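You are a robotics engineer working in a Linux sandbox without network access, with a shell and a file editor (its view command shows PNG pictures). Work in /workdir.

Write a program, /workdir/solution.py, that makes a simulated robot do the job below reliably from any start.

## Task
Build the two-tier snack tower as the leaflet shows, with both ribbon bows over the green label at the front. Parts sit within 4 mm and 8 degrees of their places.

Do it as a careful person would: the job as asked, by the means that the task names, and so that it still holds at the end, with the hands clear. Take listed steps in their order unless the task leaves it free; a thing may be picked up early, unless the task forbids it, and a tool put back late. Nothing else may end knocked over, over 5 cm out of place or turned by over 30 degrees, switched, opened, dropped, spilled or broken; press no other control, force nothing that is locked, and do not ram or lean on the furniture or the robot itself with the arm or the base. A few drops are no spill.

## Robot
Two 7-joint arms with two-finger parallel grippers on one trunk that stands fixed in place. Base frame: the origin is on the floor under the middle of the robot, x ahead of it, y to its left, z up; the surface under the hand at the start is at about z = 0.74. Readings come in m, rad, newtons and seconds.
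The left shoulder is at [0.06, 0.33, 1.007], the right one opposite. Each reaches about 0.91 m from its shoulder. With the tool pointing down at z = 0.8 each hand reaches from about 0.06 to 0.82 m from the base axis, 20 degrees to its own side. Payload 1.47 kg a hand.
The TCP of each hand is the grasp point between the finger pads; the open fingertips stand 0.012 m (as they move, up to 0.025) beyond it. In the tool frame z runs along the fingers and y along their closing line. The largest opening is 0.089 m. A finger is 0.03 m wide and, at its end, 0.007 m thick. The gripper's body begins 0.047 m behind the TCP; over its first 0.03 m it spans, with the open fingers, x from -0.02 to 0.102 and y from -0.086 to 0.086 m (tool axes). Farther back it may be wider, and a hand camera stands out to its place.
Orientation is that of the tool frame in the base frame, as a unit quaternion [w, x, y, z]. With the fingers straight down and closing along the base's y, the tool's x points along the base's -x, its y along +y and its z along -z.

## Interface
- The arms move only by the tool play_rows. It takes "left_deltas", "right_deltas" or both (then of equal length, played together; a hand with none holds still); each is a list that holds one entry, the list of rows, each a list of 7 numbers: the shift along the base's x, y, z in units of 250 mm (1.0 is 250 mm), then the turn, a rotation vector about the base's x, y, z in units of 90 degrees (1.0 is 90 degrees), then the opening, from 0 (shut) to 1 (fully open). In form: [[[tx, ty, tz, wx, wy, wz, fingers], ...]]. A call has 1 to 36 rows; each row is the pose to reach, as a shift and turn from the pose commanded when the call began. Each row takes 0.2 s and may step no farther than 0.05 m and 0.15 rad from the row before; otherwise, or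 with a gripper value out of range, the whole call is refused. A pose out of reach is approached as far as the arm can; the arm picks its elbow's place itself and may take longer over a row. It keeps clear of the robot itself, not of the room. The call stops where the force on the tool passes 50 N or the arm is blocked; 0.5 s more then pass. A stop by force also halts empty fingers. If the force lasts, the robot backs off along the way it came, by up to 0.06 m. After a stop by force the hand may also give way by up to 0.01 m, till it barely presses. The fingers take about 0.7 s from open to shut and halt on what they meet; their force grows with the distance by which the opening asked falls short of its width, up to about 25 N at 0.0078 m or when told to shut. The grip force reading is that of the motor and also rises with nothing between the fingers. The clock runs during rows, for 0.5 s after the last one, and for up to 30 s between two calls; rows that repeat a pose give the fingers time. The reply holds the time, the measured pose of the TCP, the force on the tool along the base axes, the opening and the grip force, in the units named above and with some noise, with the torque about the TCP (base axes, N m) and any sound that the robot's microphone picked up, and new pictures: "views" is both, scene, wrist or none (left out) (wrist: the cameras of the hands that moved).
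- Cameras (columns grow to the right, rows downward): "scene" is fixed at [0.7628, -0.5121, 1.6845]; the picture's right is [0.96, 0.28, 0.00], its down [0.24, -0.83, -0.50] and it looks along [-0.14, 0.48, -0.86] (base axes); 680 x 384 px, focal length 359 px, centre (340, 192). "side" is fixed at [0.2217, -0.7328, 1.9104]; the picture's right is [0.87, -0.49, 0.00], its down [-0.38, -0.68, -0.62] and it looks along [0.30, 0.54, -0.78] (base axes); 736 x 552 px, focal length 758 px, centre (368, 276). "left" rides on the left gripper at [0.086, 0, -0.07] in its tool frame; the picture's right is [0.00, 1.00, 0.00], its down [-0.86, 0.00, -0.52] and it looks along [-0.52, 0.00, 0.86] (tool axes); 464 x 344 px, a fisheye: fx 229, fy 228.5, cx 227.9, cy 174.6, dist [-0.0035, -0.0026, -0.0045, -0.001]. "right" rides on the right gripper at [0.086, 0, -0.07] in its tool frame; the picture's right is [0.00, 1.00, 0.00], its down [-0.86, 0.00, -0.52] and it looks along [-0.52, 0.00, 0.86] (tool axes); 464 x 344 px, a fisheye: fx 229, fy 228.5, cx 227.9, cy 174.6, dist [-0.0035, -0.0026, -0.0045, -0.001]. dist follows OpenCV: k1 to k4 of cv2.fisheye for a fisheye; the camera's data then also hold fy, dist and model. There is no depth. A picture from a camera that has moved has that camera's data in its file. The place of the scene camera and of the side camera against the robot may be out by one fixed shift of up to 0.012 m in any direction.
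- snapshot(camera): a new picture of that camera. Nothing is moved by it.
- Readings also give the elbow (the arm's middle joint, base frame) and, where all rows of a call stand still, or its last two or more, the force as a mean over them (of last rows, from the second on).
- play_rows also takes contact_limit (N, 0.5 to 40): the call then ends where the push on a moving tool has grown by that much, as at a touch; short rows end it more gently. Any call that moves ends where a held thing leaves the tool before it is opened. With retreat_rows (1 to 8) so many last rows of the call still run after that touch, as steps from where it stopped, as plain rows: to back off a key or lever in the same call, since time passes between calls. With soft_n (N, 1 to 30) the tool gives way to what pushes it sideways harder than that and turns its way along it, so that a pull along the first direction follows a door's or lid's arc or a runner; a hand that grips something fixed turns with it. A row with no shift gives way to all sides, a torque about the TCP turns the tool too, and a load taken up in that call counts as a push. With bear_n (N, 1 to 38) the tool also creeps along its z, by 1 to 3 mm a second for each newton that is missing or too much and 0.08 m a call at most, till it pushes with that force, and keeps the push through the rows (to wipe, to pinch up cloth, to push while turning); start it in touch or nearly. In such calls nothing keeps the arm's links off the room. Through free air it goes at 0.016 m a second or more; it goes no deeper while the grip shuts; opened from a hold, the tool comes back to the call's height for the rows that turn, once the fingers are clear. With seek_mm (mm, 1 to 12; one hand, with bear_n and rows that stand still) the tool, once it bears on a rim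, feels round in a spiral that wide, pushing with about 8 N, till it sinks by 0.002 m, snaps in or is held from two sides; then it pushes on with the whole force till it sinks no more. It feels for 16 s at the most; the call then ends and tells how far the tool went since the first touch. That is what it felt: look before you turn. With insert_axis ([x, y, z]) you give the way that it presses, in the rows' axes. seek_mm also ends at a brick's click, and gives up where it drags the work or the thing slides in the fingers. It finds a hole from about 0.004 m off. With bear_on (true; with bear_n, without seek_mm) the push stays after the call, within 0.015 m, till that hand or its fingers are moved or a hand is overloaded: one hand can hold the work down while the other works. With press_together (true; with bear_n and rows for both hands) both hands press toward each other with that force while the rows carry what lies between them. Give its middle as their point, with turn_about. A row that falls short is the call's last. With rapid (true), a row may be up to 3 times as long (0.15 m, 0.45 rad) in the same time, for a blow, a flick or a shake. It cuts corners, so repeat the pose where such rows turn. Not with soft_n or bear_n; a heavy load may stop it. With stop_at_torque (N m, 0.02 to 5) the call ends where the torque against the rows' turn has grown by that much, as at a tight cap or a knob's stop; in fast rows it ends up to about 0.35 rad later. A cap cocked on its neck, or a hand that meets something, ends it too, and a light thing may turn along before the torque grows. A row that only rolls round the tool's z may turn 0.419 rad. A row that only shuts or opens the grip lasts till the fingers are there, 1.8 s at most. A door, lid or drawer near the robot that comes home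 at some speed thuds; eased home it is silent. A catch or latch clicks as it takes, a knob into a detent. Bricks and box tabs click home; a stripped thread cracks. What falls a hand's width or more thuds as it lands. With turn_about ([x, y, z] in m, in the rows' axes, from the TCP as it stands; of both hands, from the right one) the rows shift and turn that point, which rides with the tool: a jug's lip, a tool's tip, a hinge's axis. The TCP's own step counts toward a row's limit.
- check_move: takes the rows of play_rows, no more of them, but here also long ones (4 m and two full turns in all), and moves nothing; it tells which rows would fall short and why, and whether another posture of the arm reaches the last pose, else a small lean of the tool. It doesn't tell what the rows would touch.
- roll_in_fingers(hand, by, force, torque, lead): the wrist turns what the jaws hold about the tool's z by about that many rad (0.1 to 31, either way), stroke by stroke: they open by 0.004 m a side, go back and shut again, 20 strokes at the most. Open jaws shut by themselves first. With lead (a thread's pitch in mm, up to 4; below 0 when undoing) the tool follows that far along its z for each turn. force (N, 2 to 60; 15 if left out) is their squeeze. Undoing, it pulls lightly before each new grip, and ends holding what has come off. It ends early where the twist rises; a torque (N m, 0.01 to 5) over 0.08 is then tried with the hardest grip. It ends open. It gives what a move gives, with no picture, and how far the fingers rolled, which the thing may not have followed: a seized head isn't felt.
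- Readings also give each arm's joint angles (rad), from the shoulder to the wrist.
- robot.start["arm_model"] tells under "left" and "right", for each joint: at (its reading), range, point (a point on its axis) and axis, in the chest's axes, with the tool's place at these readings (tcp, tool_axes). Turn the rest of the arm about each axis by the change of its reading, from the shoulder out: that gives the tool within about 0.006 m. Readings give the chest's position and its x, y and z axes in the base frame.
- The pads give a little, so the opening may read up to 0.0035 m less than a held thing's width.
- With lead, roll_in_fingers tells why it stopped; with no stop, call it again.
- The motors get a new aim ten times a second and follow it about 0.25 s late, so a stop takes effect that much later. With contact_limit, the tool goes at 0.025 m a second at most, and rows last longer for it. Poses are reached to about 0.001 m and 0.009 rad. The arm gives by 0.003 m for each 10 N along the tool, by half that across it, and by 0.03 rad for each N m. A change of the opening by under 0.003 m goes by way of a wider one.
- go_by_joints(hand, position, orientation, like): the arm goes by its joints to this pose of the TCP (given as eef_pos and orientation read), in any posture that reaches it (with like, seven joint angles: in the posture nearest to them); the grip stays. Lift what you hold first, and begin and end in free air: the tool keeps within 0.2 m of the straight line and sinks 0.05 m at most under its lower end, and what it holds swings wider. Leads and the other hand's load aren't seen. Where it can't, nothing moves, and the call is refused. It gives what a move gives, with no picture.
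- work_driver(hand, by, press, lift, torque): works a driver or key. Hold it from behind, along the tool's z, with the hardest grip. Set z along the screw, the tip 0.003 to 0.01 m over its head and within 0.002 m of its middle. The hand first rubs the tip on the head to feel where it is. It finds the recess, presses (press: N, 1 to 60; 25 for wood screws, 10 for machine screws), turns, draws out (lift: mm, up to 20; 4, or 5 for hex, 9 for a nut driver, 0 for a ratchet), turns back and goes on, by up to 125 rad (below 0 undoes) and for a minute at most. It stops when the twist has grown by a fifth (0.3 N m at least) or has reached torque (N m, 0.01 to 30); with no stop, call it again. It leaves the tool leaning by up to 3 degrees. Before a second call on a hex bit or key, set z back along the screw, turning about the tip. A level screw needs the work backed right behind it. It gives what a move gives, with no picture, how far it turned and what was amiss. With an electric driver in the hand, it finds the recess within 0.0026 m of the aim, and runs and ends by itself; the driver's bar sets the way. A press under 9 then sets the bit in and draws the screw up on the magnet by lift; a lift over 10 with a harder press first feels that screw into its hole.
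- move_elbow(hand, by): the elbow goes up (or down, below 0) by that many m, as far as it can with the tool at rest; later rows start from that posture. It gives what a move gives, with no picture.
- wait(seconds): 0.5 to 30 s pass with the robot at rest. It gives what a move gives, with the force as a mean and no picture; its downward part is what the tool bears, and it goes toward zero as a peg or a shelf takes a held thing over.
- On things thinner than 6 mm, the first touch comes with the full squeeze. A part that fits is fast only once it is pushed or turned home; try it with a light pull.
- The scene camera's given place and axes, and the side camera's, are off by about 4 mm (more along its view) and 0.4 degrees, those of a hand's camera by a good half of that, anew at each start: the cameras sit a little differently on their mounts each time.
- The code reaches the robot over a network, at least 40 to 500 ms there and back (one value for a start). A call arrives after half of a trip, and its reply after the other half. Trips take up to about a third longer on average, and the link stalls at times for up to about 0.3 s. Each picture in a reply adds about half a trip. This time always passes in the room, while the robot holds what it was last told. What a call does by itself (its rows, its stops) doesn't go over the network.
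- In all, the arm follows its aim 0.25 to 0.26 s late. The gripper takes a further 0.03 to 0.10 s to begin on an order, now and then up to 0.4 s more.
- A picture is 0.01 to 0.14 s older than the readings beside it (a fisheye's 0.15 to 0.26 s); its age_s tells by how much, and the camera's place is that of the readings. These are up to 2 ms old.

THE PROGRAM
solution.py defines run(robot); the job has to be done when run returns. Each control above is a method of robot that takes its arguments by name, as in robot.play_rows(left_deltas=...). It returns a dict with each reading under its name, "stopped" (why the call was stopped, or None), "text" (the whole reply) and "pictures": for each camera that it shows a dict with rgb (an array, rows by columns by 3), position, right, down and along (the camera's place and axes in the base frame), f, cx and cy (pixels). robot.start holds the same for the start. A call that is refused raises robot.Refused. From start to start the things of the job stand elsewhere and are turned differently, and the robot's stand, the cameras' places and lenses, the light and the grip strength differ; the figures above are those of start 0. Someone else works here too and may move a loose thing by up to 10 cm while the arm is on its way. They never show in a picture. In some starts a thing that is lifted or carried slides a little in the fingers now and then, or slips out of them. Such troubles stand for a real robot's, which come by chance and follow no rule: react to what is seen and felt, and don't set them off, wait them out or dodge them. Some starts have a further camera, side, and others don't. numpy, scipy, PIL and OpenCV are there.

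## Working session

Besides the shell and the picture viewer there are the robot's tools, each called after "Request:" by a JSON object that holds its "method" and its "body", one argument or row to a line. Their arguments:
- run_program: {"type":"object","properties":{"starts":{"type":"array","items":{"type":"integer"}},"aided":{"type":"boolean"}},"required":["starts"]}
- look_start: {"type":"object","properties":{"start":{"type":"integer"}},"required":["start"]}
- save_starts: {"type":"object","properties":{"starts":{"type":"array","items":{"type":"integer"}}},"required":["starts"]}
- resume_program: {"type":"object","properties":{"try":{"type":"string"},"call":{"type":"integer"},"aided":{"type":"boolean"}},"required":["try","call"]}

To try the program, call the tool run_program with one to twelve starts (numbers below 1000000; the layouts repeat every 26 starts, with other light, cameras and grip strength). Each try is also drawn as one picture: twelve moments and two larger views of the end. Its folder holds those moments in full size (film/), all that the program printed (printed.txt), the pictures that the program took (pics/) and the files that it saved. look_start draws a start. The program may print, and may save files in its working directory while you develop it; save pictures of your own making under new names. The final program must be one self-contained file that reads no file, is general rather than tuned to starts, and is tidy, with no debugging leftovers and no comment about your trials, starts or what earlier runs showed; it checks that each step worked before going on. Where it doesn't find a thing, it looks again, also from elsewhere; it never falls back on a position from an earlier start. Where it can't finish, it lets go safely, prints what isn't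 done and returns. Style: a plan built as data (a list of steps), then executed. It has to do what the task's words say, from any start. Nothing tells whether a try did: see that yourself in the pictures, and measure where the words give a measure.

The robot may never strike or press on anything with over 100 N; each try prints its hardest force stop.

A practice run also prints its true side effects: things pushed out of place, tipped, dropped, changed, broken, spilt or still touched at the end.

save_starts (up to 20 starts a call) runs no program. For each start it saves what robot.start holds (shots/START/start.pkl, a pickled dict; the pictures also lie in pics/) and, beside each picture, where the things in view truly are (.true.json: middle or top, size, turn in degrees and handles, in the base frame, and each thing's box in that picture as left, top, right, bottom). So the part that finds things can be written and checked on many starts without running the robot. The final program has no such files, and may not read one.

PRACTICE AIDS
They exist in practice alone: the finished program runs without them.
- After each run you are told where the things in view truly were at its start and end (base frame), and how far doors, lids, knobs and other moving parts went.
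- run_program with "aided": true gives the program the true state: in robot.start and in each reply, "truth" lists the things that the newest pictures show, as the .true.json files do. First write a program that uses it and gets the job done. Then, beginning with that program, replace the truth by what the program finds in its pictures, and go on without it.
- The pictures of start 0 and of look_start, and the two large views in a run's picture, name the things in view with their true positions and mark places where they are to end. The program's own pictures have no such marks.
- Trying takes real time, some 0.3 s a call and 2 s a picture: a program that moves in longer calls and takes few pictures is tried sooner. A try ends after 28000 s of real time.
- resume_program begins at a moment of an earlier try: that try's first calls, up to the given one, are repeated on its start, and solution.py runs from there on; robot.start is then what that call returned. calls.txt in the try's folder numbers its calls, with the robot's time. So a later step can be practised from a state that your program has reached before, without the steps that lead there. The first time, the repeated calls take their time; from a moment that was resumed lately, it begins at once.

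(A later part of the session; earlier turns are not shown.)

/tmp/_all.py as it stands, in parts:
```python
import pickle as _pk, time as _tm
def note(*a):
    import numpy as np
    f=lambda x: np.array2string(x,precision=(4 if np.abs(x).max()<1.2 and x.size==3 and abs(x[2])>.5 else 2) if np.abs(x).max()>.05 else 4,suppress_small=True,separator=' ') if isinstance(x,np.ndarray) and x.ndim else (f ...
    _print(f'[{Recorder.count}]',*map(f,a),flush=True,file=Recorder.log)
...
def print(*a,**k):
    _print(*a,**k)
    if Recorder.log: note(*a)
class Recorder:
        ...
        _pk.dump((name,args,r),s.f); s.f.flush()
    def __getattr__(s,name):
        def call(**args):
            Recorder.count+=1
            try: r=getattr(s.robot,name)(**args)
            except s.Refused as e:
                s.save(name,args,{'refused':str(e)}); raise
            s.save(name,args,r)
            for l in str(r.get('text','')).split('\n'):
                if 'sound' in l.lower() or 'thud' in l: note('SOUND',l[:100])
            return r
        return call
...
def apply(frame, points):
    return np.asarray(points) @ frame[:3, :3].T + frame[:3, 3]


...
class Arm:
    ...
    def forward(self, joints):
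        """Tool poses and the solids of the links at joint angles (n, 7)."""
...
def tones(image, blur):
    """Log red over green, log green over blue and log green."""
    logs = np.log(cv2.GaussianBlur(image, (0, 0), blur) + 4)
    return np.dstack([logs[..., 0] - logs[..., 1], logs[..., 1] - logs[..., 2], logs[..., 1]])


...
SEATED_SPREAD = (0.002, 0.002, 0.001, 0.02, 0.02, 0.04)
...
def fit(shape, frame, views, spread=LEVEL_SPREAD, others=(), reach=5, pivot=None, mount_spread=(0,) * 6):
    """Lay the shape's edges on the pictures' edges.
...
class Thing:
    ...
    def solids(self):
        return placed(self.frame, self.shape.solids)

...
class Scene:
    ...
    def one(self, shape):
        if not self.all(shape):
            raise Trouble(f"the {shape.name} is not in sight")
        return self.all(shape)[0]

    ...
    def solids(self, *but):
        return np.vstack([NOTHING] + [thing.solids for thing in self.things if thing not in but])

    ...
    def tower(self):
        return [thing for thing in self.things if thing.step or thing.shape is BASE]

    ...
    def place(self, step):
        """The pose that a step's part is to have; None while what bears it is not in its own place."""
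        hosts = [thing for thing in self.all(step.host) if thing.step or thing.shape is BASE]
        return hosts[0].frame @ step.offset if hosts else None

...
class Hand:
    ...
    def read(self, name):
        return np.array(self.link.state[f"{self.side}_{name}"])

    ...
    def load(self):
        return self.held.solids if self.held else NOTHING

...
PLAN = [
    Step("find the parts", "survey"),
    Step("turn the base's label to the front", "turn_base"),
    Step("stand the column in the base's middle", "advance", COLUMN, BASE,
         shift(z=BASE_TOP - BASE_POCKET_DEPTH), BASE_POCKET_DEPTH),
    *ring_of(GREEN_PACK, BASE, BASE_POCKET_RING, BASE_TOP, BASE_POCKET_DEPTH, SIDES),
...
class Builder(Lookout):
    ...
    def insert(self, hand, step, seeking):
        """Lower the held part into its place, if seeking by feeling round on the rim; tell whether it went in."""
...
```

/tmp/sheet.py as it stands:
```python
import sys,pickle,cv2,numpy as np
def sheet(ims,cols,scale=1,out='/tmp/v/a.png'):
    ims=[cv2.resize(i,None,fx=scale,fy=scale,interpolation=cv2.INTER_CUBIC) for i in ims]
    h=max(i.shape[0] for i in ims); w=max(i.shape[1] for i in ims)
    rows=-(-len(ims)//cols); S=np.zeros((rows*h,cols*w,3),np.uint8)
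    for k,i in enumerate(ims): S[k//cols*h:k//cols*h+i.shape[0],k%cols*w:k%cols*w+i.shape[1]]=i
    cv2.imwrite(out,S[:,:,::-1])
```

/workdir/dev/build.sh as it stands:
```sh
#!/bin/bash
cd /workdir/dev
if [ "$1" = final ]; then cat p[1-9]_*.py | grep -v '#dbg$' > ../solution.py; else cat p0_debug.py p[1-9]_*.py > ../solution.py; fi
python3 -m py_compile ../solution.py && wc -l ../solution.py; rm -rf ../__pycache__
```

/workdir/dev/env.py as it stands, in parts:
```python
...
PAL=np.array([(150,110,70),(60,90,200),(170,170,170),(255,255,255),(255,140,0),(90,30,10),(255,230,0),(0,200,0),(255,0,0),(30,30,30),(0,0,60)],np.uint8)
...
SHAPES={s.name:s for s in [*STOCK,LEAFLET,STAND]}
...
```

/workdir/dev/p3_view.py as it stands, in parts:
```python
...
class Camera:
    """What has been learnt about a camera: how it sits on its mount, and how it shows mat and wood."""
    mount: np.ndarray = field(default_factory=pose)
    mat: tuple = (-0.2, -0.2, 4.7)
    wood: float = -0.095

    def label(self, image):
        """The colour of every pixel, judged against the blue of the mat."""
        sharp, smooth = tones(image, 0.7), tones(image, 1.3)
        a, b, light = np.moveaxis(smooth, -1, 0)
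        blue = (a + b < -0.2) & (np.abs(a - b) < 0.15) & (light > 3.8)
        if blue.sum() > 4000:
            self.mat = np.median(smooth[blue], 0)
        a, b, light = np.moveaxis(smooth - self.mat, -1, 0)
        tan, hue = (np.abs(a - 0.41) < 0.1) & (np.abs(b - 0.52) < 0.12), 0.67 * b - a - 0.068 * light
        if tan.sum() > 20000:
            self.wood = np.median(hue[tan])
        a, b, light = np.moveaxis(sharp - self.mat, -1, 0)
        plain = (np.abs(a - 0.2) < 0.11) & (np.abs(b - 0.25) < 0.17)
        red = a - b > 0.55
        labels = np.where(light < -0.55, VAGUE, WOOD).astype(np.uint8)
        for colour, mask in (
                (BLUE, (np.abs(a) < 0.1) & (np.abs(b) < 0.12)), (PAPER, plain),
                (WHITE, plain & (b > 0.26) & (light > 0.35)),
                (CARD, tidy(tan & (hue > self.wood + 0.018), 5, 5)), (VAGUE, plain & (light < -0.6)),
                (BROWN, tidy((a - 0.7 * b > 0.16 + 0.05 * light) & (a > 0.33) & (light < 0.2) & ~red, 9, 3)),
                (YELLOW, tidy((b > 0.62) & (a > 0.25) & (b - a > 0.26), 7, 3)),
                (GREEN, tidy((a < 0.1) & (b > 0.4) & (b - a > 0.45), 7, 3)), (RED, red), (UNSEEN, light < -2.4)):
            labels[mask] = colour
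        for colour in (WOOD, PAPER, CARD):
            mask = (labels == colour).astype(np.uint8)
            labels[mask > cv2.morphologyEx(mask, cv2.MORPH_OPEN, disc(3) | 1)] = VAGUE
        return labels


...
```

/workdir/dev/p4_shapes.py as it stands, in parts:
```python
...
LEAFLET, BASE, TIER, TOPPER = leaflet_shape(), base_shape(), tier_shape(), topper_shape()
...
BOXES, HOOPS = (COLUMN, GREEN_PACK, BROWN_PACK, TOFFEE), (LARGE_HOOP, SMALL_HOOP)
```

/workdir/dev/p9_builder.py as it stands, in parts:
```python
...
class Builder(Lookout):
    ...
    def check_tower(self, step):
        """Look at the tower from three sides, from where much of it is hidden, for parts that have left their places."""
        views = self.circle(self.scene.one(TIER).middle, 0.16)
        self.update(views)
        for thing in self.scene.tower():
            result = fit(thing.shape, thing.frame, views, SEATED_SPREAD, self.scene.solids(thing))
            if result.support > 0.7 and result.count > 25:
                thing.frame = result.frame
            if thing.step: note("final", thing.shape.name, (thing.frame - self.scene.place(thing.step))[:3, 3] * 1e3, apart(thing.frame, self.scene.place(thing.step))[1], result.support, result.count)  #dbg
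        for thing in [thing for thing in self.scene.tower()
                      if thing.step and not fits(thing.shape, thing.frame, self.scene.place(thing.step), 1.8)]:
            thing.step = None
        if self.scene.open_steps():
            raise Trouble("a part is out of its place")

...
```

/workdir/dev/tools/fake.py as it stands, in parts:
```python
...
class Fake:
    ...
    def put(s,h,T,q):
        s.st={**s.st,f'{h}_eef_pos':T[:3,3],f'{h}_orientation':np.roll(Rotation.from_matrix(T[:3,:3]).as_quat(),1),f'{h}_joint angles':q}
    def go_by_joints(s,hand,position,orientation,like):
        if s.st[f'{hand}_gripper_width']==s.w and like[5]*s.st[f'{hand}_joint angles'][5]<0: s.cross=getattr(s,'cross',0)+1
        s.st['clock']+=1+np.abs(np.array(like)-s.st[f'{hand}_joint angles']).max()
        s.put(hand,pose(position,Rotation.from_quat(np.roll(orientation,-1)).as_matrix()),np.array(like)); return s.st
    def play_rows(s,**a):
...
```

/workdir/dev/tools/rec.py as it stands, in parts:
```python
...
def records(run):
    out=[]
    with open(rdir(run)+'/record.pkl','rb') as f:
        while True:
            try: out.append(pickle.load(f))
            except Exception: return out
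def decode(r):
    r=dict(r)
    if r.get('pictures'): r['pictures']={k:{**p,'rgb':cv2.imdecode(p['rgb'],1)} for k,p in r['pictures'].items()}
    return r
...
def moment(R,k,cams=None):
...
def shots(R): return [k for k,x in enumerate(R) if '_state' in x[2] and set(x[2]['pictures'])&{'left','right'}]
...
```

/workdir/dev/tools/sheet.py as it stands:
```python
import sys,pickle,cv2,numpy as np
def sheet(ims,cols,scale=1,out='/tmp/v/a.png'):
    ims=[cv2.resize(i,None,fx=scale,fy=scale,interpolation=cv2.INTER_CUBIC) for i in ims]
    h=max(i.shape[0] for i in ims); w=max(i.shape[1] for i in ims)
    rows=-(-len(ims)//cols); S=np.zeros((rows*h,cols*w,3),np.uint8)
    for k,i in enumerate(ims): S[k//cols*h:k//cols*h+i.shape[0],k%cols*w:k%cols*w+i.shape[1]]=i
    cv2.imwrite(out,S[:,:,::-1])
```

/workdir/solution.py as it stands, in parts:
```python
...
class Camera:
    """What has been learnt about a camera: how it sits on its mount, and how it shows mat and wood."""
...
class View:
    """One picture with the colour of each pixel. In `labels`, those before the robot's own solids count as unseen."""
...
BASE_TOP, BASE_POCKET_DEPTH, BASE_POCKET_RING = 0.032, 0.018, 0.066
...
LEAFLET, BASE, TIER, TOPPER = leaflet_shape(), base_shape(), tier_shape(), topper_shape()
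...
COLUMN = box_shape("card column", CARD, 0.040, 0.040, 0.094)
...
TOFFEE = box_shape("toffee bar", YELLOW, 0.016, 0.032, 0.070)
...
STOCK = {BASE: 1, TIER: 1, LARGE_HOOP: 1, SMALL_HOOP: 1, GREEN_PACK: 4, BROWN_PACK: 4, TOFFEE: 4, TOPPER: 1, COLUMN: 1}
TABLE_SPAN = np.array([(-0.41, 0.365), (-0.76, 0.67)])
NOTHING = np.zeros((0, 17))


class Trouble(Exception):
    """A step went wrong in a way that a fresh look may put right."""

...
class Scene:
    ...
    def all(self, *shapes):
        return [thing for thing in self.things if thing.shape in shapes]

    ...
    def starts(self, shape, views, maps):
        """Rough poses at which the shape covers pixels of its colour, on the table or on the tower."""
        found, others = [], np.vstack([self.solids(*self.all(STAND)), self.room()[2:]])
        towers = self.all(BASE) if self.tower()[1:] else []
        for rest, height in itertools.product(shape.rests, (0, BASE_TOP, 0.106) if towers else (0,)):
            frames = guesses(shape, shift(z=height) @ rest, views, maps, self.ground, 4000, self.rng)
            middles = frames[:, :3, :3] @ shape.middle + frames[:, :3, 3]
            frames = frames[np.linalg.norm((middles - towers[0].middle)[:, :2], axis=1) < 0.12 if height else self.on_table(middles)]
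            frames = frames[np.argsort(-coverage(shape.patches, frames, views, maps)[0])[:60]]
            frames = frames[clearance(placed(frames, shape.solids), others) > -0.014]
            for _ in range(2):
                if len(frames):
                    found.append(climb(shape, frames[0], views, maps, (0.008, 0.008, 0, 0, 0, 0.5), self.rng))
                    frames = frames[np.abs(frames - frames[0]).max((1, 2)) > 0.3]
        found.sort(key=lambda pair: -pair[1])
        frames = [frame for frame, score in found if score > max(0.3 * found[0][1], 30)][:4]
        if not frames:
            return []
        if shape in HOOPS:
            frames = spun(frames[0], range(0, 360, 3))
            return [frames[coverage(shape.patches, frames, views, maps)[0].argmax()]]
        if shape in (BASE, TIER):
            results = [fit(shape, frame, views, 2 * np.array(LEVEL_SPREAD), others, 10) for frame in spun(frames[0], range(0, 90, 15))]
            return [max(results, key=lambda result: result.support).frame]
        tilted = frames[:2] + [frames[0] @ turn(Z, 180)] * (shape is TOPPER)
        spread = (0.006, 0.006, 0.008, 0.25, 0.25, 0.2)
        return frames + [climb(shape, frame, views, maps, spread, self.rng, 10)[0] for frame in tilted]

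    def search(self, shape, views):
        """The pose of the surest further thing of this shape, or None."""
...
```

```bash
cd /workdir/dev; cat > /tmp/casts.py <<'E'
import sys; sys.path.insert(0,'/workdir/dev/tools')
from rec import *
import collections
rows=collections.defaultdict(list)
def first(run):
    out=[]
    with open(run+'/record.pkl','rb') as f:
        for _ in range(22):
            try: out.append(pickle.load(f))
            except Exception: break
    return out
seen=set()
for d in sorted(glob.glob('/workdir/runs/0[12]*_start*'))[::-1]:
    s=d.split('start')[1]
    if s in seen or not os.path.exists(d+'/record.pkl') or '017' in d or '018' in d: continue
    seen.add(s)
    R=first(d); got=set()
    for k,(n,a,r) in enumerate(R):
        for cam,p in (r.get('pictures') or {}).items():
            if cam in got or (k==0 and cam in('left','right')): continue
            got.add(cam); im=cv2.imdecode(p['rgb'],1).astype(np.float32); t=tones(im,1.3); a,b,l=np.moveaxis(t,-1,0)
            ok=(np.abs(a-b)<0.2)&(l>3.8); tt=np.sort((a+b)[ok])[3000]; m=ok&(a+b<tt+.1); mat=np.median(t[m],0)
            w=(a+b>0.3)&(np.abs(a-b)<0.3)&(l>3.8); wood=np.median(t[w],0)
            rows[cam].append((int(s),*mat,*wood,m.sum(),w.sum()))
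for cam,v in rows.items():
    v=np.array(v); print(cam,len(v))
    for name,x in (('mat a',v[:,1]),('mat b',v[:,2]),('mat a+b',v[:,1]+v[:,2]),('mat a-b',v[:,1]-v[:,2]),('mat l',v[:,3]),('wood sum',v[:,4]+v[:,5]),('wood-mat a',v[:,4]-v[:,1]),('wood-mat b',v[:,5]-v[:,2]),('sum',v[:,4]+v[:,5]-v[:,1]-v[:,2]),('wood-mat l',v[:,6]-v[:,3])):
        print('  ',name,np.percentile(x,[0,5,50,95,100]).round(2), 'sd',x.std().round(3))
E
python3 /tmp/casts.py
```

```text
scene 34
   mat a [-0.3  -0.25 -0.19 -0.15 -0.13] sd 0.034
   mat b [-0.28 -0.26 -0.19 -0.14 -0.13] sd 0.037
   mat a+b [-0.54 -0.52 -0.38 -0.3  -0.28] sd 0.066
   mat a-b [-0.07 -0.05  0.01  0.04  0.05] sd 0.028
   mat l [4.38 4.45 4.68 4.86 4.86] sd 0.12
   wood sum [0.39 0.41 0.53 0.62 0.63] sd 0.063
   wood-mat a [0.41 0.41 0.42 0.43 0.44] sd 0.008
   wood-mat b [0.47 0.49 0.5  0.51 0.52] sd 0.008
   sum [0.89 0.9  0.91 0.94 0.95] sd 0.013
   wood-mat l [0.07 0.1  0.14 0.19 0.21] sd 0.028
side 34
   mat a [-0.24 -0.23 -0.19 -0.16 -0.12] sd 0.025
   mat b [-0.27 -0.26 -0.19 -0.15 -0.15] sd 0.031
   mat a+b [-0.49 -0.49 -0.38 -0.32 -0.27] sd 0.051
   mat a-b [-0.03 -0.03  0.    0.04  0.06] sd 0.024
   mat l [4.42 4.51 4.68 4.94 4.99] sd 0.132
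   wood sum [0.42 0.43 0.54 0.6  0.64] sd 0.051
   wood-mat a [0.41 0.41 0.42 0.44 0.44] sd 0.008
   wood-mat b [0.48 0.48 0.49 0.5  0.51] sd 0.006
   sum [0.89 0.9  0.92 0.94 0.94] sd 0.012
   wood-mat l [0.07 0.08 0.14 0.18 0.21] sd 0.033
right 34
   mat a [-0.26 -0.25 -0.19 -0.12 -0.07] sd 0.044
   mat b [-0.27 -0.26 -0.19 -0.13 -0.09] sd 0.04
   mat a+b [-0.52 -0.5  -0.39 -0.27 -0.15] sd 0.081
   mat a-b [-0.03 -0.03 -0.    0.04  0.05] sd 0.023
   mat l [4.52 4.57 4.71 4.84 5.19] sd 0.117
   wood sum [0.38 0.41 0.52 0.64 0.73] sd 0.076
   wood-mat a [0.39 0.4  0.41 0.43 0.44] sd 0.009
   wood-mat b [0.48 0.48 0.49 0.51 0.51] sd 0.008
   sum [0.87 0.89 0.9  0.93 0.94] sd 0.014
   wood-mat l [0.11 0.14 0.19 0.26 0.3 ] sd 0.039
left 34
   mat a [-0.25 -0.23 -0.19 -0.14 -0.13] sd 0.033
   mat b [-0.3  -0.25 -0.18 -0.13 -0.12] sd 0.037
   mat a+b [-0.55 -0.47 -0.36 -0.28 -0.26] sd 0.064
   mat a-b [-0.04 -0.04 -0.    0.05  0.07] sd 0.028
   mat l [4.45 4.53 4.72 4.84 4.93] sd 0.116
   wood sum [0.38 0.45 0.54 0.64 0.64] sd 0.061
   wood-mat a [0.41 0.41 0.42 0.43 0.43] sd 0.006
   wood-mat b [0.48 0.48 0.49 0.5  0.5 ] sd 0.007
   sum [0.89 0.89 0.91 0.93 0.93] sd 0.011
   wood-mat l [0.1  0.13 0.2  0.29 0.32] sd 0.05
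```

```bash
cd /workdir/dev; python3 - <<'E'
import sys; sys.path.insert(0,'tools'); from ed import *
sub('p3','''    mat: tuple = (-0.2, -0.2, 4.7)
''','''    mat: np.ndarray = None
''')
sub('p3','''        """The colour of every pixel, judged against the blue of the mat."""''','''        """The colour of every pixel, judged against the mat, which is the bluest thing in a camera's first picture."""''')
sub('p3','''        blue = (a + b < -0.2) & (np.abs(a - b) < 0.15) & (light > 3.8)
''','''        even = (np.abs(a - b) < 0.15) & (light > 3.6)
        if self.mat is None:
            self.mat = np.median(smooth[even][np.argsort((a + b)[even])[:6000]], 0)
        blue = even & (a + b < self.mat[:2].sum() + 0.18)
''')
sub('p9','''        for thing in self.scene.tower():
            result = fit(thing.shape, thing.frame, views, SEATED_SPREAD, self.scene.solids(thing))
            if result.support > 0.7 and result.count > 25:
                thing.frame = result.frame
''','''        for thing in sorted(self.scene.tower(), key=lambda thing: PLAN.index(thing.step) if thing.step else 0):
            start = self.scene.place(thing.step) if thing.step else thing.frame
            result = fit(thing.shape, start, views, SEATED_SPREAD, self.scene.solids(thing))
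            thing.frame = result.frame if result.support > 0.7 and result.count > 25 else start
''')
E
cd ..; grep -B9 -A6 "Trouble" runs/020_start46/notes.txt | cut -c1-165 | grep -v follow; grep -B6 -A6 "Trouble" runs/020_start39/notes.txt | cut -c1-165 | grep -v follow
```

```text
[36] search toffee bar [0.4909 0.3249 0.784 ] 1338 0.84 0.86
[36] search crescent topper [ 0.7344 -0.4023  0.8008] 1365 0.77 0.62
[36] search card column [ 0.3794 -0.1859  0.76  ] 13883 0.96 0.79
[36] STEP turn the base's label to the front 87.4
[38] label -0.00438 125 0
[38] STEP stand the column in the base's middle 124
[38] fetch left card column [ 0.3794 -0.1859  0.76  ] slant 45 0.04 0.007 1.05
[43] track card column [ 0.01 -0.46  0.  ] 0.201 1 48
[44] short left [-0.   -0.    0.06] None [0.8 0.3 0.3]
[44] Trouble, stand the column in the base's middle: the left arm did not get to the card column.
[55] STEP stand the column in the base's middle 164
[55] fetch right card column [ 0.3794 -0.1865  0.76  ] slant 30 0.04 0.007 0.815
[58] track card column [-0.88  0.88  0.  ] 0.135 0.795 88
[62] gripped -0.0001 [-0.15  0.04  0.37] 0.249 [ 0.7 -1.1  0.1]
[64] set down [0.3962 0.0437 0.834 ] [ 0.  0. -1.] 60
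[67] measure card column [-1.47  0.56  2.49] 0.532 0.883 60
[68] SOUND heard: thud
[68] short right [-0.0003  0.0008  0.0182] stopped in row 7 (right hand): the held thing left the tool; the commanded pose is now the [-0.2  0.2 -1.6]
[68] Trouble, stand the column in the base's middle: the card column slipped out of the fingers.
[78] search card column [ 0.3298 -0.0079  0.76  ] 5907 0.97 0.85
[78] STEP stand the column in the base's middle 218
[78] fetch left card column [ 0.3298 -0.0079  0.76  ] slant 45 0.04 0.007 1.01
[82] track card column [0.08 0.04 0.  ] 0.315 0.958 48
[86] gripped 0 [0.04 0.78 0.03] 0.342 [ 0.1 -0.2  0.1]
--
[207] INSERT put a green pack at the front of the base [-0.1669 -0.4392 -1.0454] 0.146 [-0.3 -0.2  0.6]
[210] track green pack [-0.51  1.61  0.22] 0.979 0.982 56
[210] STEP put a brown pack at the back right of the base 494
[210] fetch right brown pack [0.5316 0.1574 0.795 ] slant 8.54e-07 0.022 0.007 0.113
[215] track brown pack [-0.22  1.09  0.  ] 0.268 0.855 69
[219] gripped -0.0006 [0.12 0.02 0.  ] 0.295 [ 0.2  0.  -0.1]
[222] SOUND heard: thud
[222] short right [-0.0004 -0.0003  0.0002] stopped (right hand): the held thing left the tool; the commanded pose is now the measured [0.4 0.1 0.6]
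[222] Trouble, put a brown pack at the back right of the base: the brown pack slipped out of the fingers.
[230] search brown pack [0.5895 0.0696 0.795 ] 3676 0.91 0.79
[230] STEP put a brown pack at the back right of the base 540
[230] fetch right brown pack [0.5895 0.0696 0.795 ] slant 1.21e-06 0.022 0.007 3.97e-05
[234] track brown pack [-0.64  1.11  0.  ] 1.5 0.889 63
[238] gripped -0.0005 [-0.08  0.21  0.3 ] 0.177 [-0.3 -0.2  0.4]
[380] track toffee bar [ 0.38 -0.1   0.11] 0.296 0.818 22
[380] STEP put a toffee bar at the right of the upper tier 727
[380] fetch left toffee bar [0.5207 0.3657 0.784 ] slant 8.54e-07 0.032 0.007 5.76e-05
[384] track toffee bar [-0.2   0.02  0.  ] 0.351 0.967 60
[388] gripped -0.0003 [-0.64  0.48 -0.4 ] 0.0236 [ 0.7 -0.4  1.1]
[390] Trouble, put a toffee bar at the right of the upper tier: the toffee bar slipped out of the fingers.
[391] short left [ 0.07 -0.14 -0.01] stopped (left hand): the held thing left the tool; the commanded pose is now the measured  [ 0.4 -0.4  0.2]
[391] posture [-0.01 -0.   -0.07  2.12 -0.    1.03  0.35] [-0.49 -0.34 -0.06  2.57  0.71  0.62 -1.35]
[399] search toffee bar [0.5208 0.3665 0.784 ] 1900 0.88 0.8
[399] STEP put a toffee bar at the right of the upper tier 762
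[399] fetch left toffee bar [0.7225 0.2108 0.784 ] slant 8.54e-07 0.032 0.007 1.2e-05
--
[439] fetch left toffee bar [0.4034 0.0258 0.756 ] slant 30 0.016 0.007 1.23
[443] track toffee bar [ 0.36 -0.11  0.  ] 0.626 0.893 56
[447] gripped 0.0001 [ 0.1   0.9  -0.43] 0.103 [0.2 0.9 0.5]
[449] set down [ 0.3615 -0.0102  0.74  ] [0. 0. 1.] 60
[450] SOUND heard: thud
[450] short left [ 0.001   0.0006 -0.002 ] stopped (left hand): the held thing left the tool; the commanded pose is now the measured  [ 0.  -0.7  0.3]
[450] Trouble, put a toffee bar at the front of the upper tier: the toffee bar slipped out of the fingers.
[458] search toffee bar [0.4086 0.0252 0.756 ] 1905 0.93 0.75
[458] flip toffee bar [0.4086 0.0252 0.756 ] -1.03
[458] STEP put a toffee bar at the front of the upper tier 870
[458] fetch left toffee bar [0.4086 0.0252 0.756 ] slant 45 0.016 0.007 1.1
[461] track toffee bar [-0.52  0.08  0.  ] 0.677 1 32
```

```bash
cd /workdir/dev; cat p7_hand.py
```

```text
# ---------------------------------------------------------------- moving a hand

HIGHEST_WAY = 1.3


class Link:
    """The robot with its newest readings."""

    def __init__(self, robot):
        self.robot, self.state = robot, robot.start

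    def call(self, control, **arguments):
        try:
            self.state = getattr(self.robot, control)(**arguments)
        except self.robot.Refused as refusal:
            note("refused", refusal)  #dbg
            raise Blocked(f"the robot refused a move ({refusal})") from refusal
        return self.state


def between(start, end, parts):
    """The poses at these parts of the straight way from one pose to another."""
    spin = Rotation.from_matrix(end[:3, :3] @ start[:3, :3].T).as_rotvec()
    return [pose(start[:3, 3] + part * (end[:3, 3] - start[:3, 3]), Rotation.from_rotvec(part * spin).as_matrix() @ start[:3, :3])
            for part in parts]


def line(stops, step):
    """Poses at most a step apart along straight lines through the stops, without the first."""
    out = []
    for start, end in zip(stops, stops[1:]):
        distance, angle = apart(start, end)
        count = max(1, math.ceil(distance / step), math.ceil(angle / 7.5))
        out += between(start, end, np.arange(1, count + 1) / count)
    return out


class Hand:
    """One arm with its gripper and camera.

    `held` is the thing in the fingers, with its pose in the tool's frame. `shunned` are poses that
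    the arm did not get to.
    """

    def __init__(self, link, side):
        self.link, self.side = link, side
        self.arm, self.camera = Arm(link.state, side), Camera()
        self.aim, self.opening, self.held, self.shunned = self.tool, FULL_OPENING, None, []
        self.home = pose(self.arm.shoulder + (0.21, 0, 0.02)) @ POINTING_DOWN
        self.parked = np.vstack([self.solids(self.arm.solve(self.home)[0])[0], self.arm.foot])

    def read(self, name):
        return np.array(self.link.state[f"{self.side}_{name}"])

    @property
    def tool(self):
        return pose(self.read("eef_pos"), Rotation.from_quat(np.roll(self.read("orientation"), -1)).as_matrix())

    @property
    def joints(self):
        return self.read("joint angles")

    @property
    def width(self):
        return float(self.read("gripper_width"))

    @property
    def load(self):
        return self.held.solids if self.held else NOTHING

    def solids(self, joints=None):
        """Links, gripper and load at joint angles (n, 7), or as they stand."""
        tools, links = self.arm.forward(self.joints[None] if joints is None else joints)
        return np.concatenate([links, placed(tools, [*HOUSING, *fingers(self.width), *self.load])], 1)

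    def check_hold(self):
        if self.held and self.width < 0.006:
            name, self.held = self.held.shape.name, None
            raise Trouble(f"the {name} slipped out of the fingers")

    def glide(self, *targets, opening=None, step=0.03, rest=0, **options):
        """Go along straight lines through the targets; tell whether the last one was reached."""
        self.opening = self.opening if opening is None else float(np.clip(opening, 0, FULL_OPENING))
        poses = line([self.aim, *(targets or [self.aim])], step)
        poses += poses[-1:] * rest
        for first in range(0, len(poses), 36):
            rows = [np.r_[(frame[:3, 3] - self.aim[:3, 3]) / 0.25,
                          Rotation.from_matrix(frame[:3, :3] @ self.aim[:3, :3].T).as_rotvec() / (np.pi / 2),
                          self.opening / FULL_OPENING].tolist() for frame in poses[first:first + 36]]
            reply = self.link.call("play_rows", **{f"{self.side}_deltas": [rows]}, **options)
            if not self.arrive(poses[first:first + 36][-1], reply):
                return False
        return True

    def arrive(self, target, reply):
        reached = not reply["stopped"] and apart(self.tool, target)[0] < 0.007
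        if not reached: note("short", self.side, (self.tool - target)[:3, 3], str(reply["stopped"])[:90], self.read("force"))  #dbg
        if not reached and not reply["stopped"]:
            self.shunned.append(target)
        way = (target - self.aim)[:3, 3]
        part = np.clip((self.tool - self.aim)[:3, 3] @ way / (way @ way + 1e-12), 0, 1)
        (stop,) = between(self.aim, target, [1 if reached else part])
        distance, angle = apart(stop, self.tool)
        self.aim = stop if reached or (distance < 0.003 and angle < 2) else self.tool
        self.check_hold()
        return reached

    def bear(self, shifts, **options):
        """Keep a light downward push through some shifts of the tool."""
        rows = [[*(shift / 0.25).tolist(), 0, 0, 0, self.opening / FULL_OPENING] for shift in shifts]
        self.link.call("play_rows", **{f"{self.side}_deltas": [rows]}, bear_n=5, insert_axis=[0, 0, -1], **options)
        note("bear", self.link.state["text"][:330].replace("\n", " ").split("clock")[0][:70], str(self.link.state["stopped"])[30:90], self.read("force"))  #dbg
        self.aim = self.tool
        self.check_hold()

    def seek(self):
        """Bear down on a rim and feel round for the way in."""
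        self.bear(np.zeros((5, 3)), seek_mm=4)

    def rub(self, move):
        """Bear down while moving along."""
        self.bear(np.outer(np.linspace(-0.2, 1, 30).clip(0), move))

    def legs(self, start, goal):
        """Postures that part a move by the joints so that the tool does not bulge and a load does not swing far."""
        postures = np.linspace(start, goal, 11)
        tools = self.arm.forward(postures)[0]
        straight = np.array(between(tools[0], tools[-1], np.linspace(0, 1, 11)))
        if (np.linalg.norm((tools - straight)[:, :3, 3], axis=1).max() > 0.15
                or tools[:, 2, 3].min() < straight[:, 2, 3].min() - 0.04
                or (self.held and np.linalg.norm((tools - straight)[:, 2, :3], axis=1).max() > 0.2)):
            return self.legs(start, postures[5]) + self.legs(postures[5], goal)
        return [goal]

    def swing(self, target, joints):
        """Go to a pose by the joints, or by rows where that is refused; tell whether the posture came out as asked."""
        postures = self.legs(self.joints, joints)
        for tool, posture in zip([*self.arm.forward(postures)[0][:-1], target], postures):
            orientation = np.roll(Rotation.from_matrix(tool[:3, :3]).as_quat(), 1)
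            try:
                reached = self.arrive(tool, self.link.call(
                    "go_by_joints", hand=self.side, position=tool[:3, 3].tolist(),
                    orientation=orientation.tolist(), like=posture.tolist()))
            except Blocked:
                reached = self.glide(*self.arm.forward(np.linspace(self.joints, posture, 9)[1:-1])[0], tool, rest=1)
                note("by rows", reached, self.joints, posture)  #dbg
            if np.abs(self.joints - posture).max() > 0.4: note("posture", self.joints, posture)  #dbg
            if not reached or np.abs(self.joints - posture).max() > 0.7:
                return False
        return True

    def effort(self, start, goal):
        """The cost of a move by the joints. With a load, it is high near the wrist's singularity."""
        joints = np.linspace(start, goal, 30)
        joints = joints[np.abs(joints[:, 5]) < 0.8]
        awkward = self.held and len(joints) and self.arm.agility(joints).min() < 0.03
        return np.abs(goal - start).max() + 0.5 + 4 * bool(awkward)

    def way_is_clear(self, start, goal, obstacles):
        joints = np.linspace(start, goal, 3 + int(np.abs(goal - start).max() / 0.06))
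        gaps = clearance(self.solids(joints), obstacles)
        return gaps.min() >= min(0.015, gaps[0] - 0.002, gaps[-1] - 0.002)

    def vias(self, target, joints):
        """Postures to go by: over the middle of the way, near home, above both ends and with the wrist untwisted."""
        here = self.aim[:3, 3]
        middle = pose(np.r_[(here + target[:3, 3])[:2] / 2 * [0.8, 1], max(here[2], target[2, 3], 1.0) + 0.06])
        solved, more = [self.arm.solve([middle @ POINTING_DOWN, shift(0.12, 0, 0.08) @ self.home])], []
        for frame, posture in ((self.aim, self.joints), (target, joints)):
            inward = unit(self.arm.shoulder - frame[:3, 3]) * [0.08, 0.08, 0]
            solved.append(self.arm.solve([pose(0.06 * Z) @ frame, pose(inward + 0.07 * Z) @ frame], posture))
            more.append(posture - [0, 0.3, 0, 0, 0, 0, 0])
            if self.held and posture[5] < 0.2:
                more.append(more[-1] * [1, 1, 1, 1, 0, 1, 0.5])
        postures = np.array(more + [posture for found in solved for posture, cost in zip(*found) if np.isfinite(cost)])
        return postures[self.arm.forward(postures)[0][:, 2, 3] < HIGHEST_WAY]

    def way(self, target, joints, obstacles):
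        """The poses and postures along the easiest free way to a pose; none if there is no such way."""
        postures = np.array([self.joints, joints, *self.vias(target, joints)])
        stops = [self.aim, target, *self.arm.forward(postures[2:])[0]]
        routes = [list(zip((0, *via), (*via, 1)))
                  for count in range(4) for via in itertools.permutations(range(2, len(stops)), count)]
        effort = functools.cache(lambda a, b: self.effort(postures[a], postures[b]))
        clear = functools.cache(lambda a, b: self.way_is_clear(postures[a], postures[b], obstacles))
        routes.sort(key=lambda legs: sum(effort(*leg) for leg in legs))
        legs = next((legs for legs in routes if all(clear(*leg) for leg in legs)), [])
        return [(stops[end], postures[end]) for _, end in legs]

    def travel(self, target, joints, obstacles):
        """Go to a pose through free air, if possible in the given posture."""
        if np.abs(joints - self.joints).max() < 0.03 and apart(self.aim, target)[0] < 0.001:
            return
        for _ in range(3):
            way = self.way(target, joints, obstacles)
            if all(self.swing(tool, posture) for tool, posture in way):
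                break
        if np.abs(self.aim - target).max() > 0.002:
            self.shunned.append(target)
            raise Blocked(f"the {self.side} arm found no free way")

    def bearing(self, point):
        return math.degrees(math.atan2(*(point - self.arm.shoulder)[1::-1]))

    def look(self, *robot):
        """Stand still for a moment and take a picture; `robot` are further solids of the robot that it may show."""
        self.glide(views="wrist")
        gripper = placed(self.tool, HOUSING[:2] + fingers(self.width))
        return View(self.link.state["pictures"][self.side], self.camera, [*gripper, *robot])
```

```bash
cd /workdir/dev; cat > /tmp/slips.py <<'E'
import sys; sys.path.insert(0,'/workdir/dev/tools')
from rec import *
import re
for d in sorted(glob.glob('/workdir/runs/0[12]*_start*')):
    if not os.path.exists(d+'/notes.txt') or '017' in d or '018' in d: continue
    L=open(d+'/notes.txt').read().split('\n'); R=None
    for i,l in enumerate(L):
        if 'slipped' in l and l.startswith('['):
            R=R or records(os.path.basename(d)); k=int(l[1:l.index(']')])
            g=[x for x in L[:i] if '] gripped' in x]; f=[x for x in L[:i] if '] fetch' in x][-1]; side=f.split()[2]
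            if not g: continue
            kg=int(g[-1][1:g[-1].index(']')]); p=lambda k:np.array(R[k][2][side+'_eef_pos']); 
            ks=[j for j in range(kg,k+1) if 'refused' not in R[j][2]]
            path=sum(np.linalg.norm(p(a)-p(b)) for a,b in zip(ks,ks[1:]))
            s=[x for x in L[i:i+8] if 'search' in x]
            print(os.path.basename(d),l.split(': the ')[1][:12],'t',round(R[k][2]['clock']-R[kg][2]['clock'],1),'path',round(path,2),'moved',(p(k)-p(kg)).round(2),R[k][0],'|',s[0][6:60] if s else '')
E
python3 /tmp/slips.py
```

```text
016_start45 card column  t 3.8 path 0.12 moved [0.   0.   0.12] play_rows | earch card column [ 0.7416 -0.1317  0.796 ] 4436 0.89 
016_start45 green pack s t 4.5 path 0.45 moved [-0.13 -0.3   0.12] go_by_joints | search green pack [ 0.6188 -0.0467  0.768 ] 3578 0.94 
016_start45 brown pack s t 5.5 path 0.49 moved [ 0.01 -0.37  0.12] go_by_joints | search brown pack [0.6123 0.1632 0.795 ] 3395 0.93 0.8
016_start55 brown pack s t 8.3 path 0.4 moved [-0.05 -0.02  0.21] go_by_joints | search brown pack [ 0.3075 -0.1462  0.759 ] 3229 0.92 
016_start57 green pack s t 5.9 path 0.27 moved [-0.02 -0.15  0.12] go_by_joints | earch green pack [0.6454 0.3056 0.795 ] 3311 0.94 0.8
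019_start27 upper tier s t 3.1 path 0.12 moved [-0.   -0.    0.12] play_rows | search upper tier [ 0.692  -0.1498  0.815 ] 9473 0.92 
019_start49 brown pack s t 5.4 path 0.31 moved [-0.03 -0.19  0.12] go_by_joints | search brown pack [0.6454 0.2029 0.795 ] 3685 0.92 0.7
020_start39 toffee bar s t 3.1 path 0.12 moved [ 0.   -0.    0.12] play_rows | search toffee bar [0.5208 0.3665 0.784 ] 1900 0.88 0.8
020_start39 toffee bar s t 6.5 path 0.21 moved [-0.01 -0.    0.2 ] go_by_joints | search toffee bar [0.4086 0.0252 0.756 ] 1905 0.93 0.7
020_start46 card column  t 14.4 path 0.53 moved [-0.01  0.22  0.08] play_rows | earch card column [ 0.3298 -0.0079  0.76  ] 5907 0.97 
020_start46 brown pack s t 6.3 path 0.4 moved [ 0.1  -0.27  0.12] go_by_joints | search brown pack [0.5895 0.0696 0.795 ] 3676 0.91 0.7
```

```bash
cd /workdir/dev; sed -n 88,198p p4_shapes.py
```

```text
class Shape:
    """A kind of thing. Its frame has the origin in the middle of its foot, z up and its front toward -x."""
    name: str
    colours: tuple
    edges: np.ndarray
    patches: np.ndarray
    solids: list
    rests: list = field(default_factory=lambda: [pose()])
    size: tuple = None
    symmetries: list = field(default_factory=lambda: [pose()])

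    def __post_init__(self):
        self.middle = (self.edges[:, :3].min(0) + self.edges[:, :3].max(0)) / 2
        self.radius = np.linalg.norm(self.edges[:, :3] - self.middle, axis=1).max()


def box_shape(name, colour, thick, wide, tall, may_lie=True):
    outline = oblong(thick, wide)
    lying = [shift(z=thick / 2) @ turn(Y, 90), shift(z=wide / 2) @ turn(X, 90)][:may_lie * (1 + (thick != wide))]
    ends = [pose(), shift(z=tall) @ turn(X, 180)][:1 + (thick == wide)]
    edges = prism_edges(oblong(thick - 2 * ROUNDING, wide - 2 * ROUNDING), ROUNDING, tall - ROUNDING)
    return Shape(name, (colour,), edges, prism_patches(outline, 0, tall, wide / 4),
                 [solid(shift(z=tall / 2), (thick / 2, wide / 2, tall / 2))],
                 [pose()] + [rest @ shift(z=-tall / 2) for rest in lying], (thick, wide, tall),
                 [end @ turn(Z, angle) for end in ends for angle in range(0, 360, 90 if thick == wide else 180)])


def pocket(ring, degrees, height):
    """The frame of a pocket, so many degrees round from the front."""
    return turn(Z, degrees) @ shift(-ring, 0, height)


def base_shape():
    holes = [oblong(0.024, 0.040, pocket(BASE_POCKET_RING, a, 0)) for a in range(0, 360, 45)] + [oblong(0.042, 0.042)]
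    white = circle(0.0895, 96)
    edges = [rim(hole, BASE_TOP, walled=False) for hole in holes] + [rim(white, BASE_TOP)]
    return Shape("base", (WHITE, YELLOW, PAPER), np.vstack(edges), cap(white, BASE_TOP, 0.009, holes=holes),
                 [drum(0.108, 0, 0.012), drum(0.0895, 0, BASE_TOP)])


def label_shape():
    patches = np.array([np.r_[pocket(0.0895, angle, height)[:3, 3], -1.6e-5 * turn(Z, angle)[:3, 0]]
                        for angle in np.arange(-15, 16, 2.5) for height in (0.018, 0.022, 0.026)])
    return Shape("label", (GREEN,), patches, patches, [])


def tier_shape():
    holes = [oblong(0.018, 0.034, pocket(TIER_POCKET_RING, a, 0)) for a in range(0, 360, 90)]
    white, post = circle(0.058, 64), circle(0.013, 32)
    edges = [rim(hole, TIER_TOP, walled=False) for hole in holes] + [rim(white, TIER_TOP), rim(post, POST_TOP)]
    edges += [uprights(post, TIER_TOP + 0.01, POST_TOP), rim(circle(0.0035, 12), POST_TOP, walled=False)]
    return Shape("upper tier", (WHITE, YELLOW, PAPER), np.vstack(edges),
                 cap(white, TIER_TOP, 0.007, holes=holes + [post]),
                 [drum(0.049, 0, 0.010), drum(0.066, 0.010, 0.014), drum(0.058, 0.010, TIER_TOP),
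                  drum(0.013, TIER_TOP, POST_TOP)], symmetries=[turn(Z, angle) for angle in range(0, 360, 90)])


def hoop_shape(name, radius):
    tall, thick = 0.026, 0.003
    outer, inner = circle(radius, 72), circle(radius - thick, 72)[::-1]
    knot = oblong(0.018, 0.014, shift(-radius - 0.009))
    edges = np.vstack([prism_edges(outer, 0, tall), prism_edges(inner, 0, tall), rim(knot, 0.024)])
    crown = np.c_[level(circle(radius - thick / 2, 36), tall), np.tile(Z * thick * radius * np.pi / 18, (36, 1))]
    patches = np.vstack([wall(outer[::2], 0, tall, 0.012), wall(inner[::2], 0, tall, 0.012), crown,
                         prism_patches(knot, 0.002, 0.024, 0.007)])
    band = [solid(pocket(radius - thick / 2, a, tall / 2), (thick / 2, radius * np.pi / 24, tall / 2))
            for a in range(0, 360, 15)]
    bow = block((-radius - 0.017, -radius), (-0.029, 0.029), (0.002, 0.024))
    return Shape(name, (RED,), edges, patches, band + [bow], size=(2 * radius, 2 * radius, tall))


def topper_shape():
    centre, half = np.array([0, 0.040]), 0.006
    hollow = centre + 0.0053 * np.array([math.cos(math.radians(126)), math.sin(math.radians(126))])
    crescent = np.vstack([circle(0.0258, 26, centre, (173, 440)), circle(0.0227, 24, hollow, (419, 174))])
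    neck, pin = circle(0.007, 16), circle(0.00275, 16)
    upright = pose(axes=np.array([Y, Z, X]).T)
    across = uprights(crescent, -half, half, 0.002)
    blade = [rim(crescent, half), rim(crescent, -half, -1), across[np.linalg.norm(across[:, :2] - centre, axis=1) > 0.025]]
    edges = np.vstack([moved(upright, np.vstack(blade)), uprights(neck, 0, 0.012), rim(neck, 0, -1),
                       uprights(pin, 0.004 - PIN_LENGTH, -0.002, 0.003), rim(circle(0.001, 12), -PIN_LENGTH, -1)])
    patches = np.vstack([moved(upright, cap(crescent, side * half, 0.003, side)) for side in (1, -1)]
                        + [moved(upright, wall(crescent[::2], -half, half, 0.007)), wall(neck[::2], 0, 0.014, 0.005),
                           wall(pin[::4], -PIN_LENGTH, 0, 0.005)])
    solids = [solid(shift(z=centre[1]) @ upright, (0, 0, half), disc=0.0258),
              drum(0.007, 0, 0.014), drum(0.00275, -PIN_LENGTH, 0)]
    rests = [shift(z=STAND_TOP)] + [shift(z=0.0068) @ turn(Y, a) @ shift(z=-0.02) for a in (90, -90)]
    return Shape("crescent topper", (YELLOW,), edges, patches, solids, rests)


def leaflet_shape():
    slope = shift(-0.005, 0, 0.005) @ turn(Y, -60) @ shift(0.153)
    sheet = oblong(0.306, 0.42)
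    return Shape("leaflet", (PAPER, WHITE, CARD, BROWN, YELLOW, GREEN, RED), moved(slope, rim(sheet, 0, walled=False)),
                 moved(slope, cap(sheet, 0, 0.025)),
                 [solid(slope @ shift(z=-0.002), (0.153, 0.21, 0.002)), block((0.02, 0.17), (-0.21, 0.21), (0, 0.004)),
                  block((0.135, 0.17), (-0.21, 0.21), (0, 0.25))])


MAT = Shape("mat", (BLUE,), rim(oblong(*MAT_SIZE), MAT_TOP - TABLE), cap(oblong(*MAT_SIZE), MAT_TOP - TABLE, 0.025), [])
LEAFLET, BASE, TIER, TOPPER = leaflet_shape(), base_shape(), tier_shape(), topper_shape()
LABEL = label_shape()
LARGE_HOOP, SMALL_HOOP = hoop_shape("large hoop", 0.0855), hoop_shape("small hoop", 0.052)
COLUMN = box_shape("card column", CARD, 0.040, 0.040, 0.094)
GREEN_PACK = box_shape("green pack", GREEN, 0.022, 0.038, 0.092)
BROWN_PACK = box_shape("brown pack", BROWN, 0.022, 0.038, 0.092)
TOFFEE = box_shape("toffee bar", YELLOW, 0.016, 0.032, 0.070)
STAND = box_shape("topper's stand", CARD, 0.036, 0.056, STAND_TOP, may_lie=False)
BOXES, HOOPS = (COLUMN, GREEN_PACK, BROWN_PACK, TOFFEE), (LARGE_HOOP, SMALL_HOOP)
```

```bash
cd /workdir/dev; grep -n "^[A-Z_, ]* = " p4_shapes.py | head -14 | cut -c1-150; python3 - <<'E'
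import sys; sys.path.insert(0,'tools'); from ed import *
sub('p0',"            Recorder.count+=1\n","""            if SABOTAGE and name=='go_by_joints' and (r:=s.sabotage(args)): return r
            Recorder.count+=1
""")
sub('p0',"    def __getattr__(s,name):\n","""    def sabotage(s,args):
        import numpy as np
        if 'victims' not in s.__dict__:
            s.rng=np.random.default_rng(int(s.start['pictures']['scene']['rgb'].astype(int).sum())); s.busy=False
            s.victims=[SHAPES[n] for n in s.rng.choice(SABOTAGE,3,replace=False)]; s.judged=[]; note('VICTIMS',[v.name for v in s.victims])
        b=Recorder.builder; h=[h for h in b.hands if h.side==args['hand']][0]
        if s.busy or not h.held or h.held.shape not in s.victims or any(h.held is x for x in s.judged): return None
        if np.linalg.norm((np.array(args['position'])-b.scene.one(BASE).middle)[:2])>.14: return None
        s.judged.append(h.held)
        if h.held.shape in BOXES[1:] and s.rng.random()<.55: return None
        s.victims.remove(h.held.shape); s.busy=True
        like=np.array(args['like']); back=s.rng.choice([0,0.01,.025,.05,.09])
        J=np.linspace(like,h.joints,60); T=h.arm.forward(J)[0]; i=int(np.argmax(np.linalg.norm(T[:,:3,3]-T[0,:3,3],axis=1)>=back))
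        try: s.go_by_joints(hand=h.side,position=T[i,:3,3].tolist(),orientation=np.roll(Rotation.from_matrix(T[i,:3,:3]).as_quat(),1).tolist(),like=J[i].tolist())
        except s.Refused: s.busy=False; return None
        note('DROP',h.held.shape.name,back,apply(T[i]@h.held.frame,h.held.shape.middle))
        s.play_rows(**{h.side+'_deltas':[[[0]*6+[min(1,(h.width+.025)/.089)]]*3]}); r=s.play_rows(**{h.side+'_deltas':[[[0]*7]*3]}); s.busy=False
        return {**r,'stopped':'the held thing left the tool'}
    def __getattr__(s,name):
""")
sub('p0',"import pickle as _pk, time as _tm\n","import pickle as _pk, time as _tm\nSABOTAGE=[]\n")
E
grep -n SHAPES env.py p*.py | head -3
```

```text
3:TABLE, MAT_TOP = 0.740, 0.749
4:MAT_SIZE = np.array([0.32, 0.84])
5:BASE_TOP, BASE_POCKET_DEPTH, BASE_POCKET_RING = 0.032, 0.018, 0.066
6:TIER_TOP, TIER_POCKET_DEPTH, TIER_POCKET_RING, TIER_SOCKET_DEPTH, POST_TOP = 0.032, 0.014, 0.036, 0.010, 0.100
7:PIN_LENGTH, STAND_TOP = 0.028, 0.036
8:ROUNDING = 0.00022
187:MAT = Shape("mat", (BLUE,), rim(oblong(*MAT_SIZE), MAT_TOP - TABLE), cap(oblong(*MAT_SIZE), MAT_TOP - TABLE, 0.025), [])
188:LEAFLET, BASE, TIER, TOPPER = leaflet_shape(), base_shape(), tier_shape(), topper_shape()
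189:LABEL = label_shape()
190:LARGE_HOOP, SMALL_HOOP = hoop_shape("large hoop", 0.0855), hoop_shape("small hoop", 0.052)
191:COLUMN = box_shape("card column", CARD, 0.040, 0.040, 0.094)
192:GREEN_PACK = box_shape("green pack", GREEN, 0.022, 0.038, 0.092)
193:BROWN_PACK = box_shape("brown pack", BROWN, 0.022, 0.038, 0.092)
194:TOFFEE = box_shape("toffee bar", YELLOW, 0.016, 0.032, 0.070)
env.py:68:SHAPES={s.name:s for s in [*STOCK,LEAFLET,STAND]}
p0_debug.py:31:            s.victims=[SHAPES[n] for n in s.rng.choice(SABOTAGE,3,replace=False)]; s.judged=[]; note('VICTIMS',[v.name for v in s.victims])
```

```bash
cd /workdir/dev; python3 - <<'E'
import sys; sys.path.insert(0,'tools'); from ed import *
sub('p0',"s.victims=[SHAPES[n] for n in","s.victims=[{x.name:x for x in STOCK}[n] for n in")
sub('p6',"""        towers = self.all(BASE) if self.tower()[1:] else []
        for rest, height in itertools.product(shape.rests, (0, BASE_TOP, 0.106) if towers else (0,)):
""","""        towers = self.all(BASE)
        ledges = {LEDGES[thing.shape] for thing in self.tower() if thing.shape in LEDGES}
        for rest, height in itertools.product(shape.rests, (0, *sorted(ledges))):
""")
sub('p6',"NOTHING = np.zeros((0, 17))\n","""NOTHING = np.zeros((0, 17))

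# How high above the table a fallen thing lies on these parts of the tower.
LEDGES = {BASE: BASE_TOP, COLUMN: 0.106, TIER: 0.130, TOFFEE: 0.186}
""")
E
./build.sh; sed -i "s/^SABOTAGE=\[\]/SABOTAGE=['card column','green pack','brown pack','large hoop','upper tier','toffee bar','small hoop','crescent topper']/" ../solution.py; cat > /tmp/t40.py <<'E'
import sys; sys.path.insert(0,'/workdir/dev/tools')
from rec import *
R=records('020_start40'); os.makedirs('/tmp/x',exist_ok=True); os.chdir('/tmp/x')
Recorder.enabled=False
cams={s:Camera() for s in('left','right')}; V=[]
for k in shots(R)[:10]:
    b,h,v=moment(R,k); r=decode(R[k][2]); V.append(View(r['pictures'][h.side],cams[h.side],v.robot))
print(cams)
print(b.scene.search(BASE,V)); 
sheet([PAL[v.labels] for v in V[:6]],3)
E
python3 /tmp/t40.py 2>&1 | tail -22 | cut -c1-150
```

```text
2260 ../solution.py
{'left': Camera(mount=array([[1., 0., 0., 0.],
       [0., 1., 0., 0.],
       [0., 0., 1., 0.],
       [0., 0., 0., 1.]]), mat=array([-0.1602, -0.1322,  4.6729], dtype=float32), wood=np.float32(-0.09637833)), 'right': Camera(mount=array([[1., 0.,
       [0., 1., 0., 0.],
       [0., 0., 1., 0.],
       [0., 0., 0., 1.]]), mat=array([-0.0669, -0.0851,  4.6241], dtype=float32), wood=np.float32(-0.09022759))}
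[22] search base [0.5954 0.0408 0.781 ] 33511 0.95 0.54
[[-0.0004  1.      0.      0.5954]
 [-1.     -0.0004  0.      0.0408]
 [ 0.      0.      1.      0.749 ]
 [ 0.      0.      0.      1.    ]]
```

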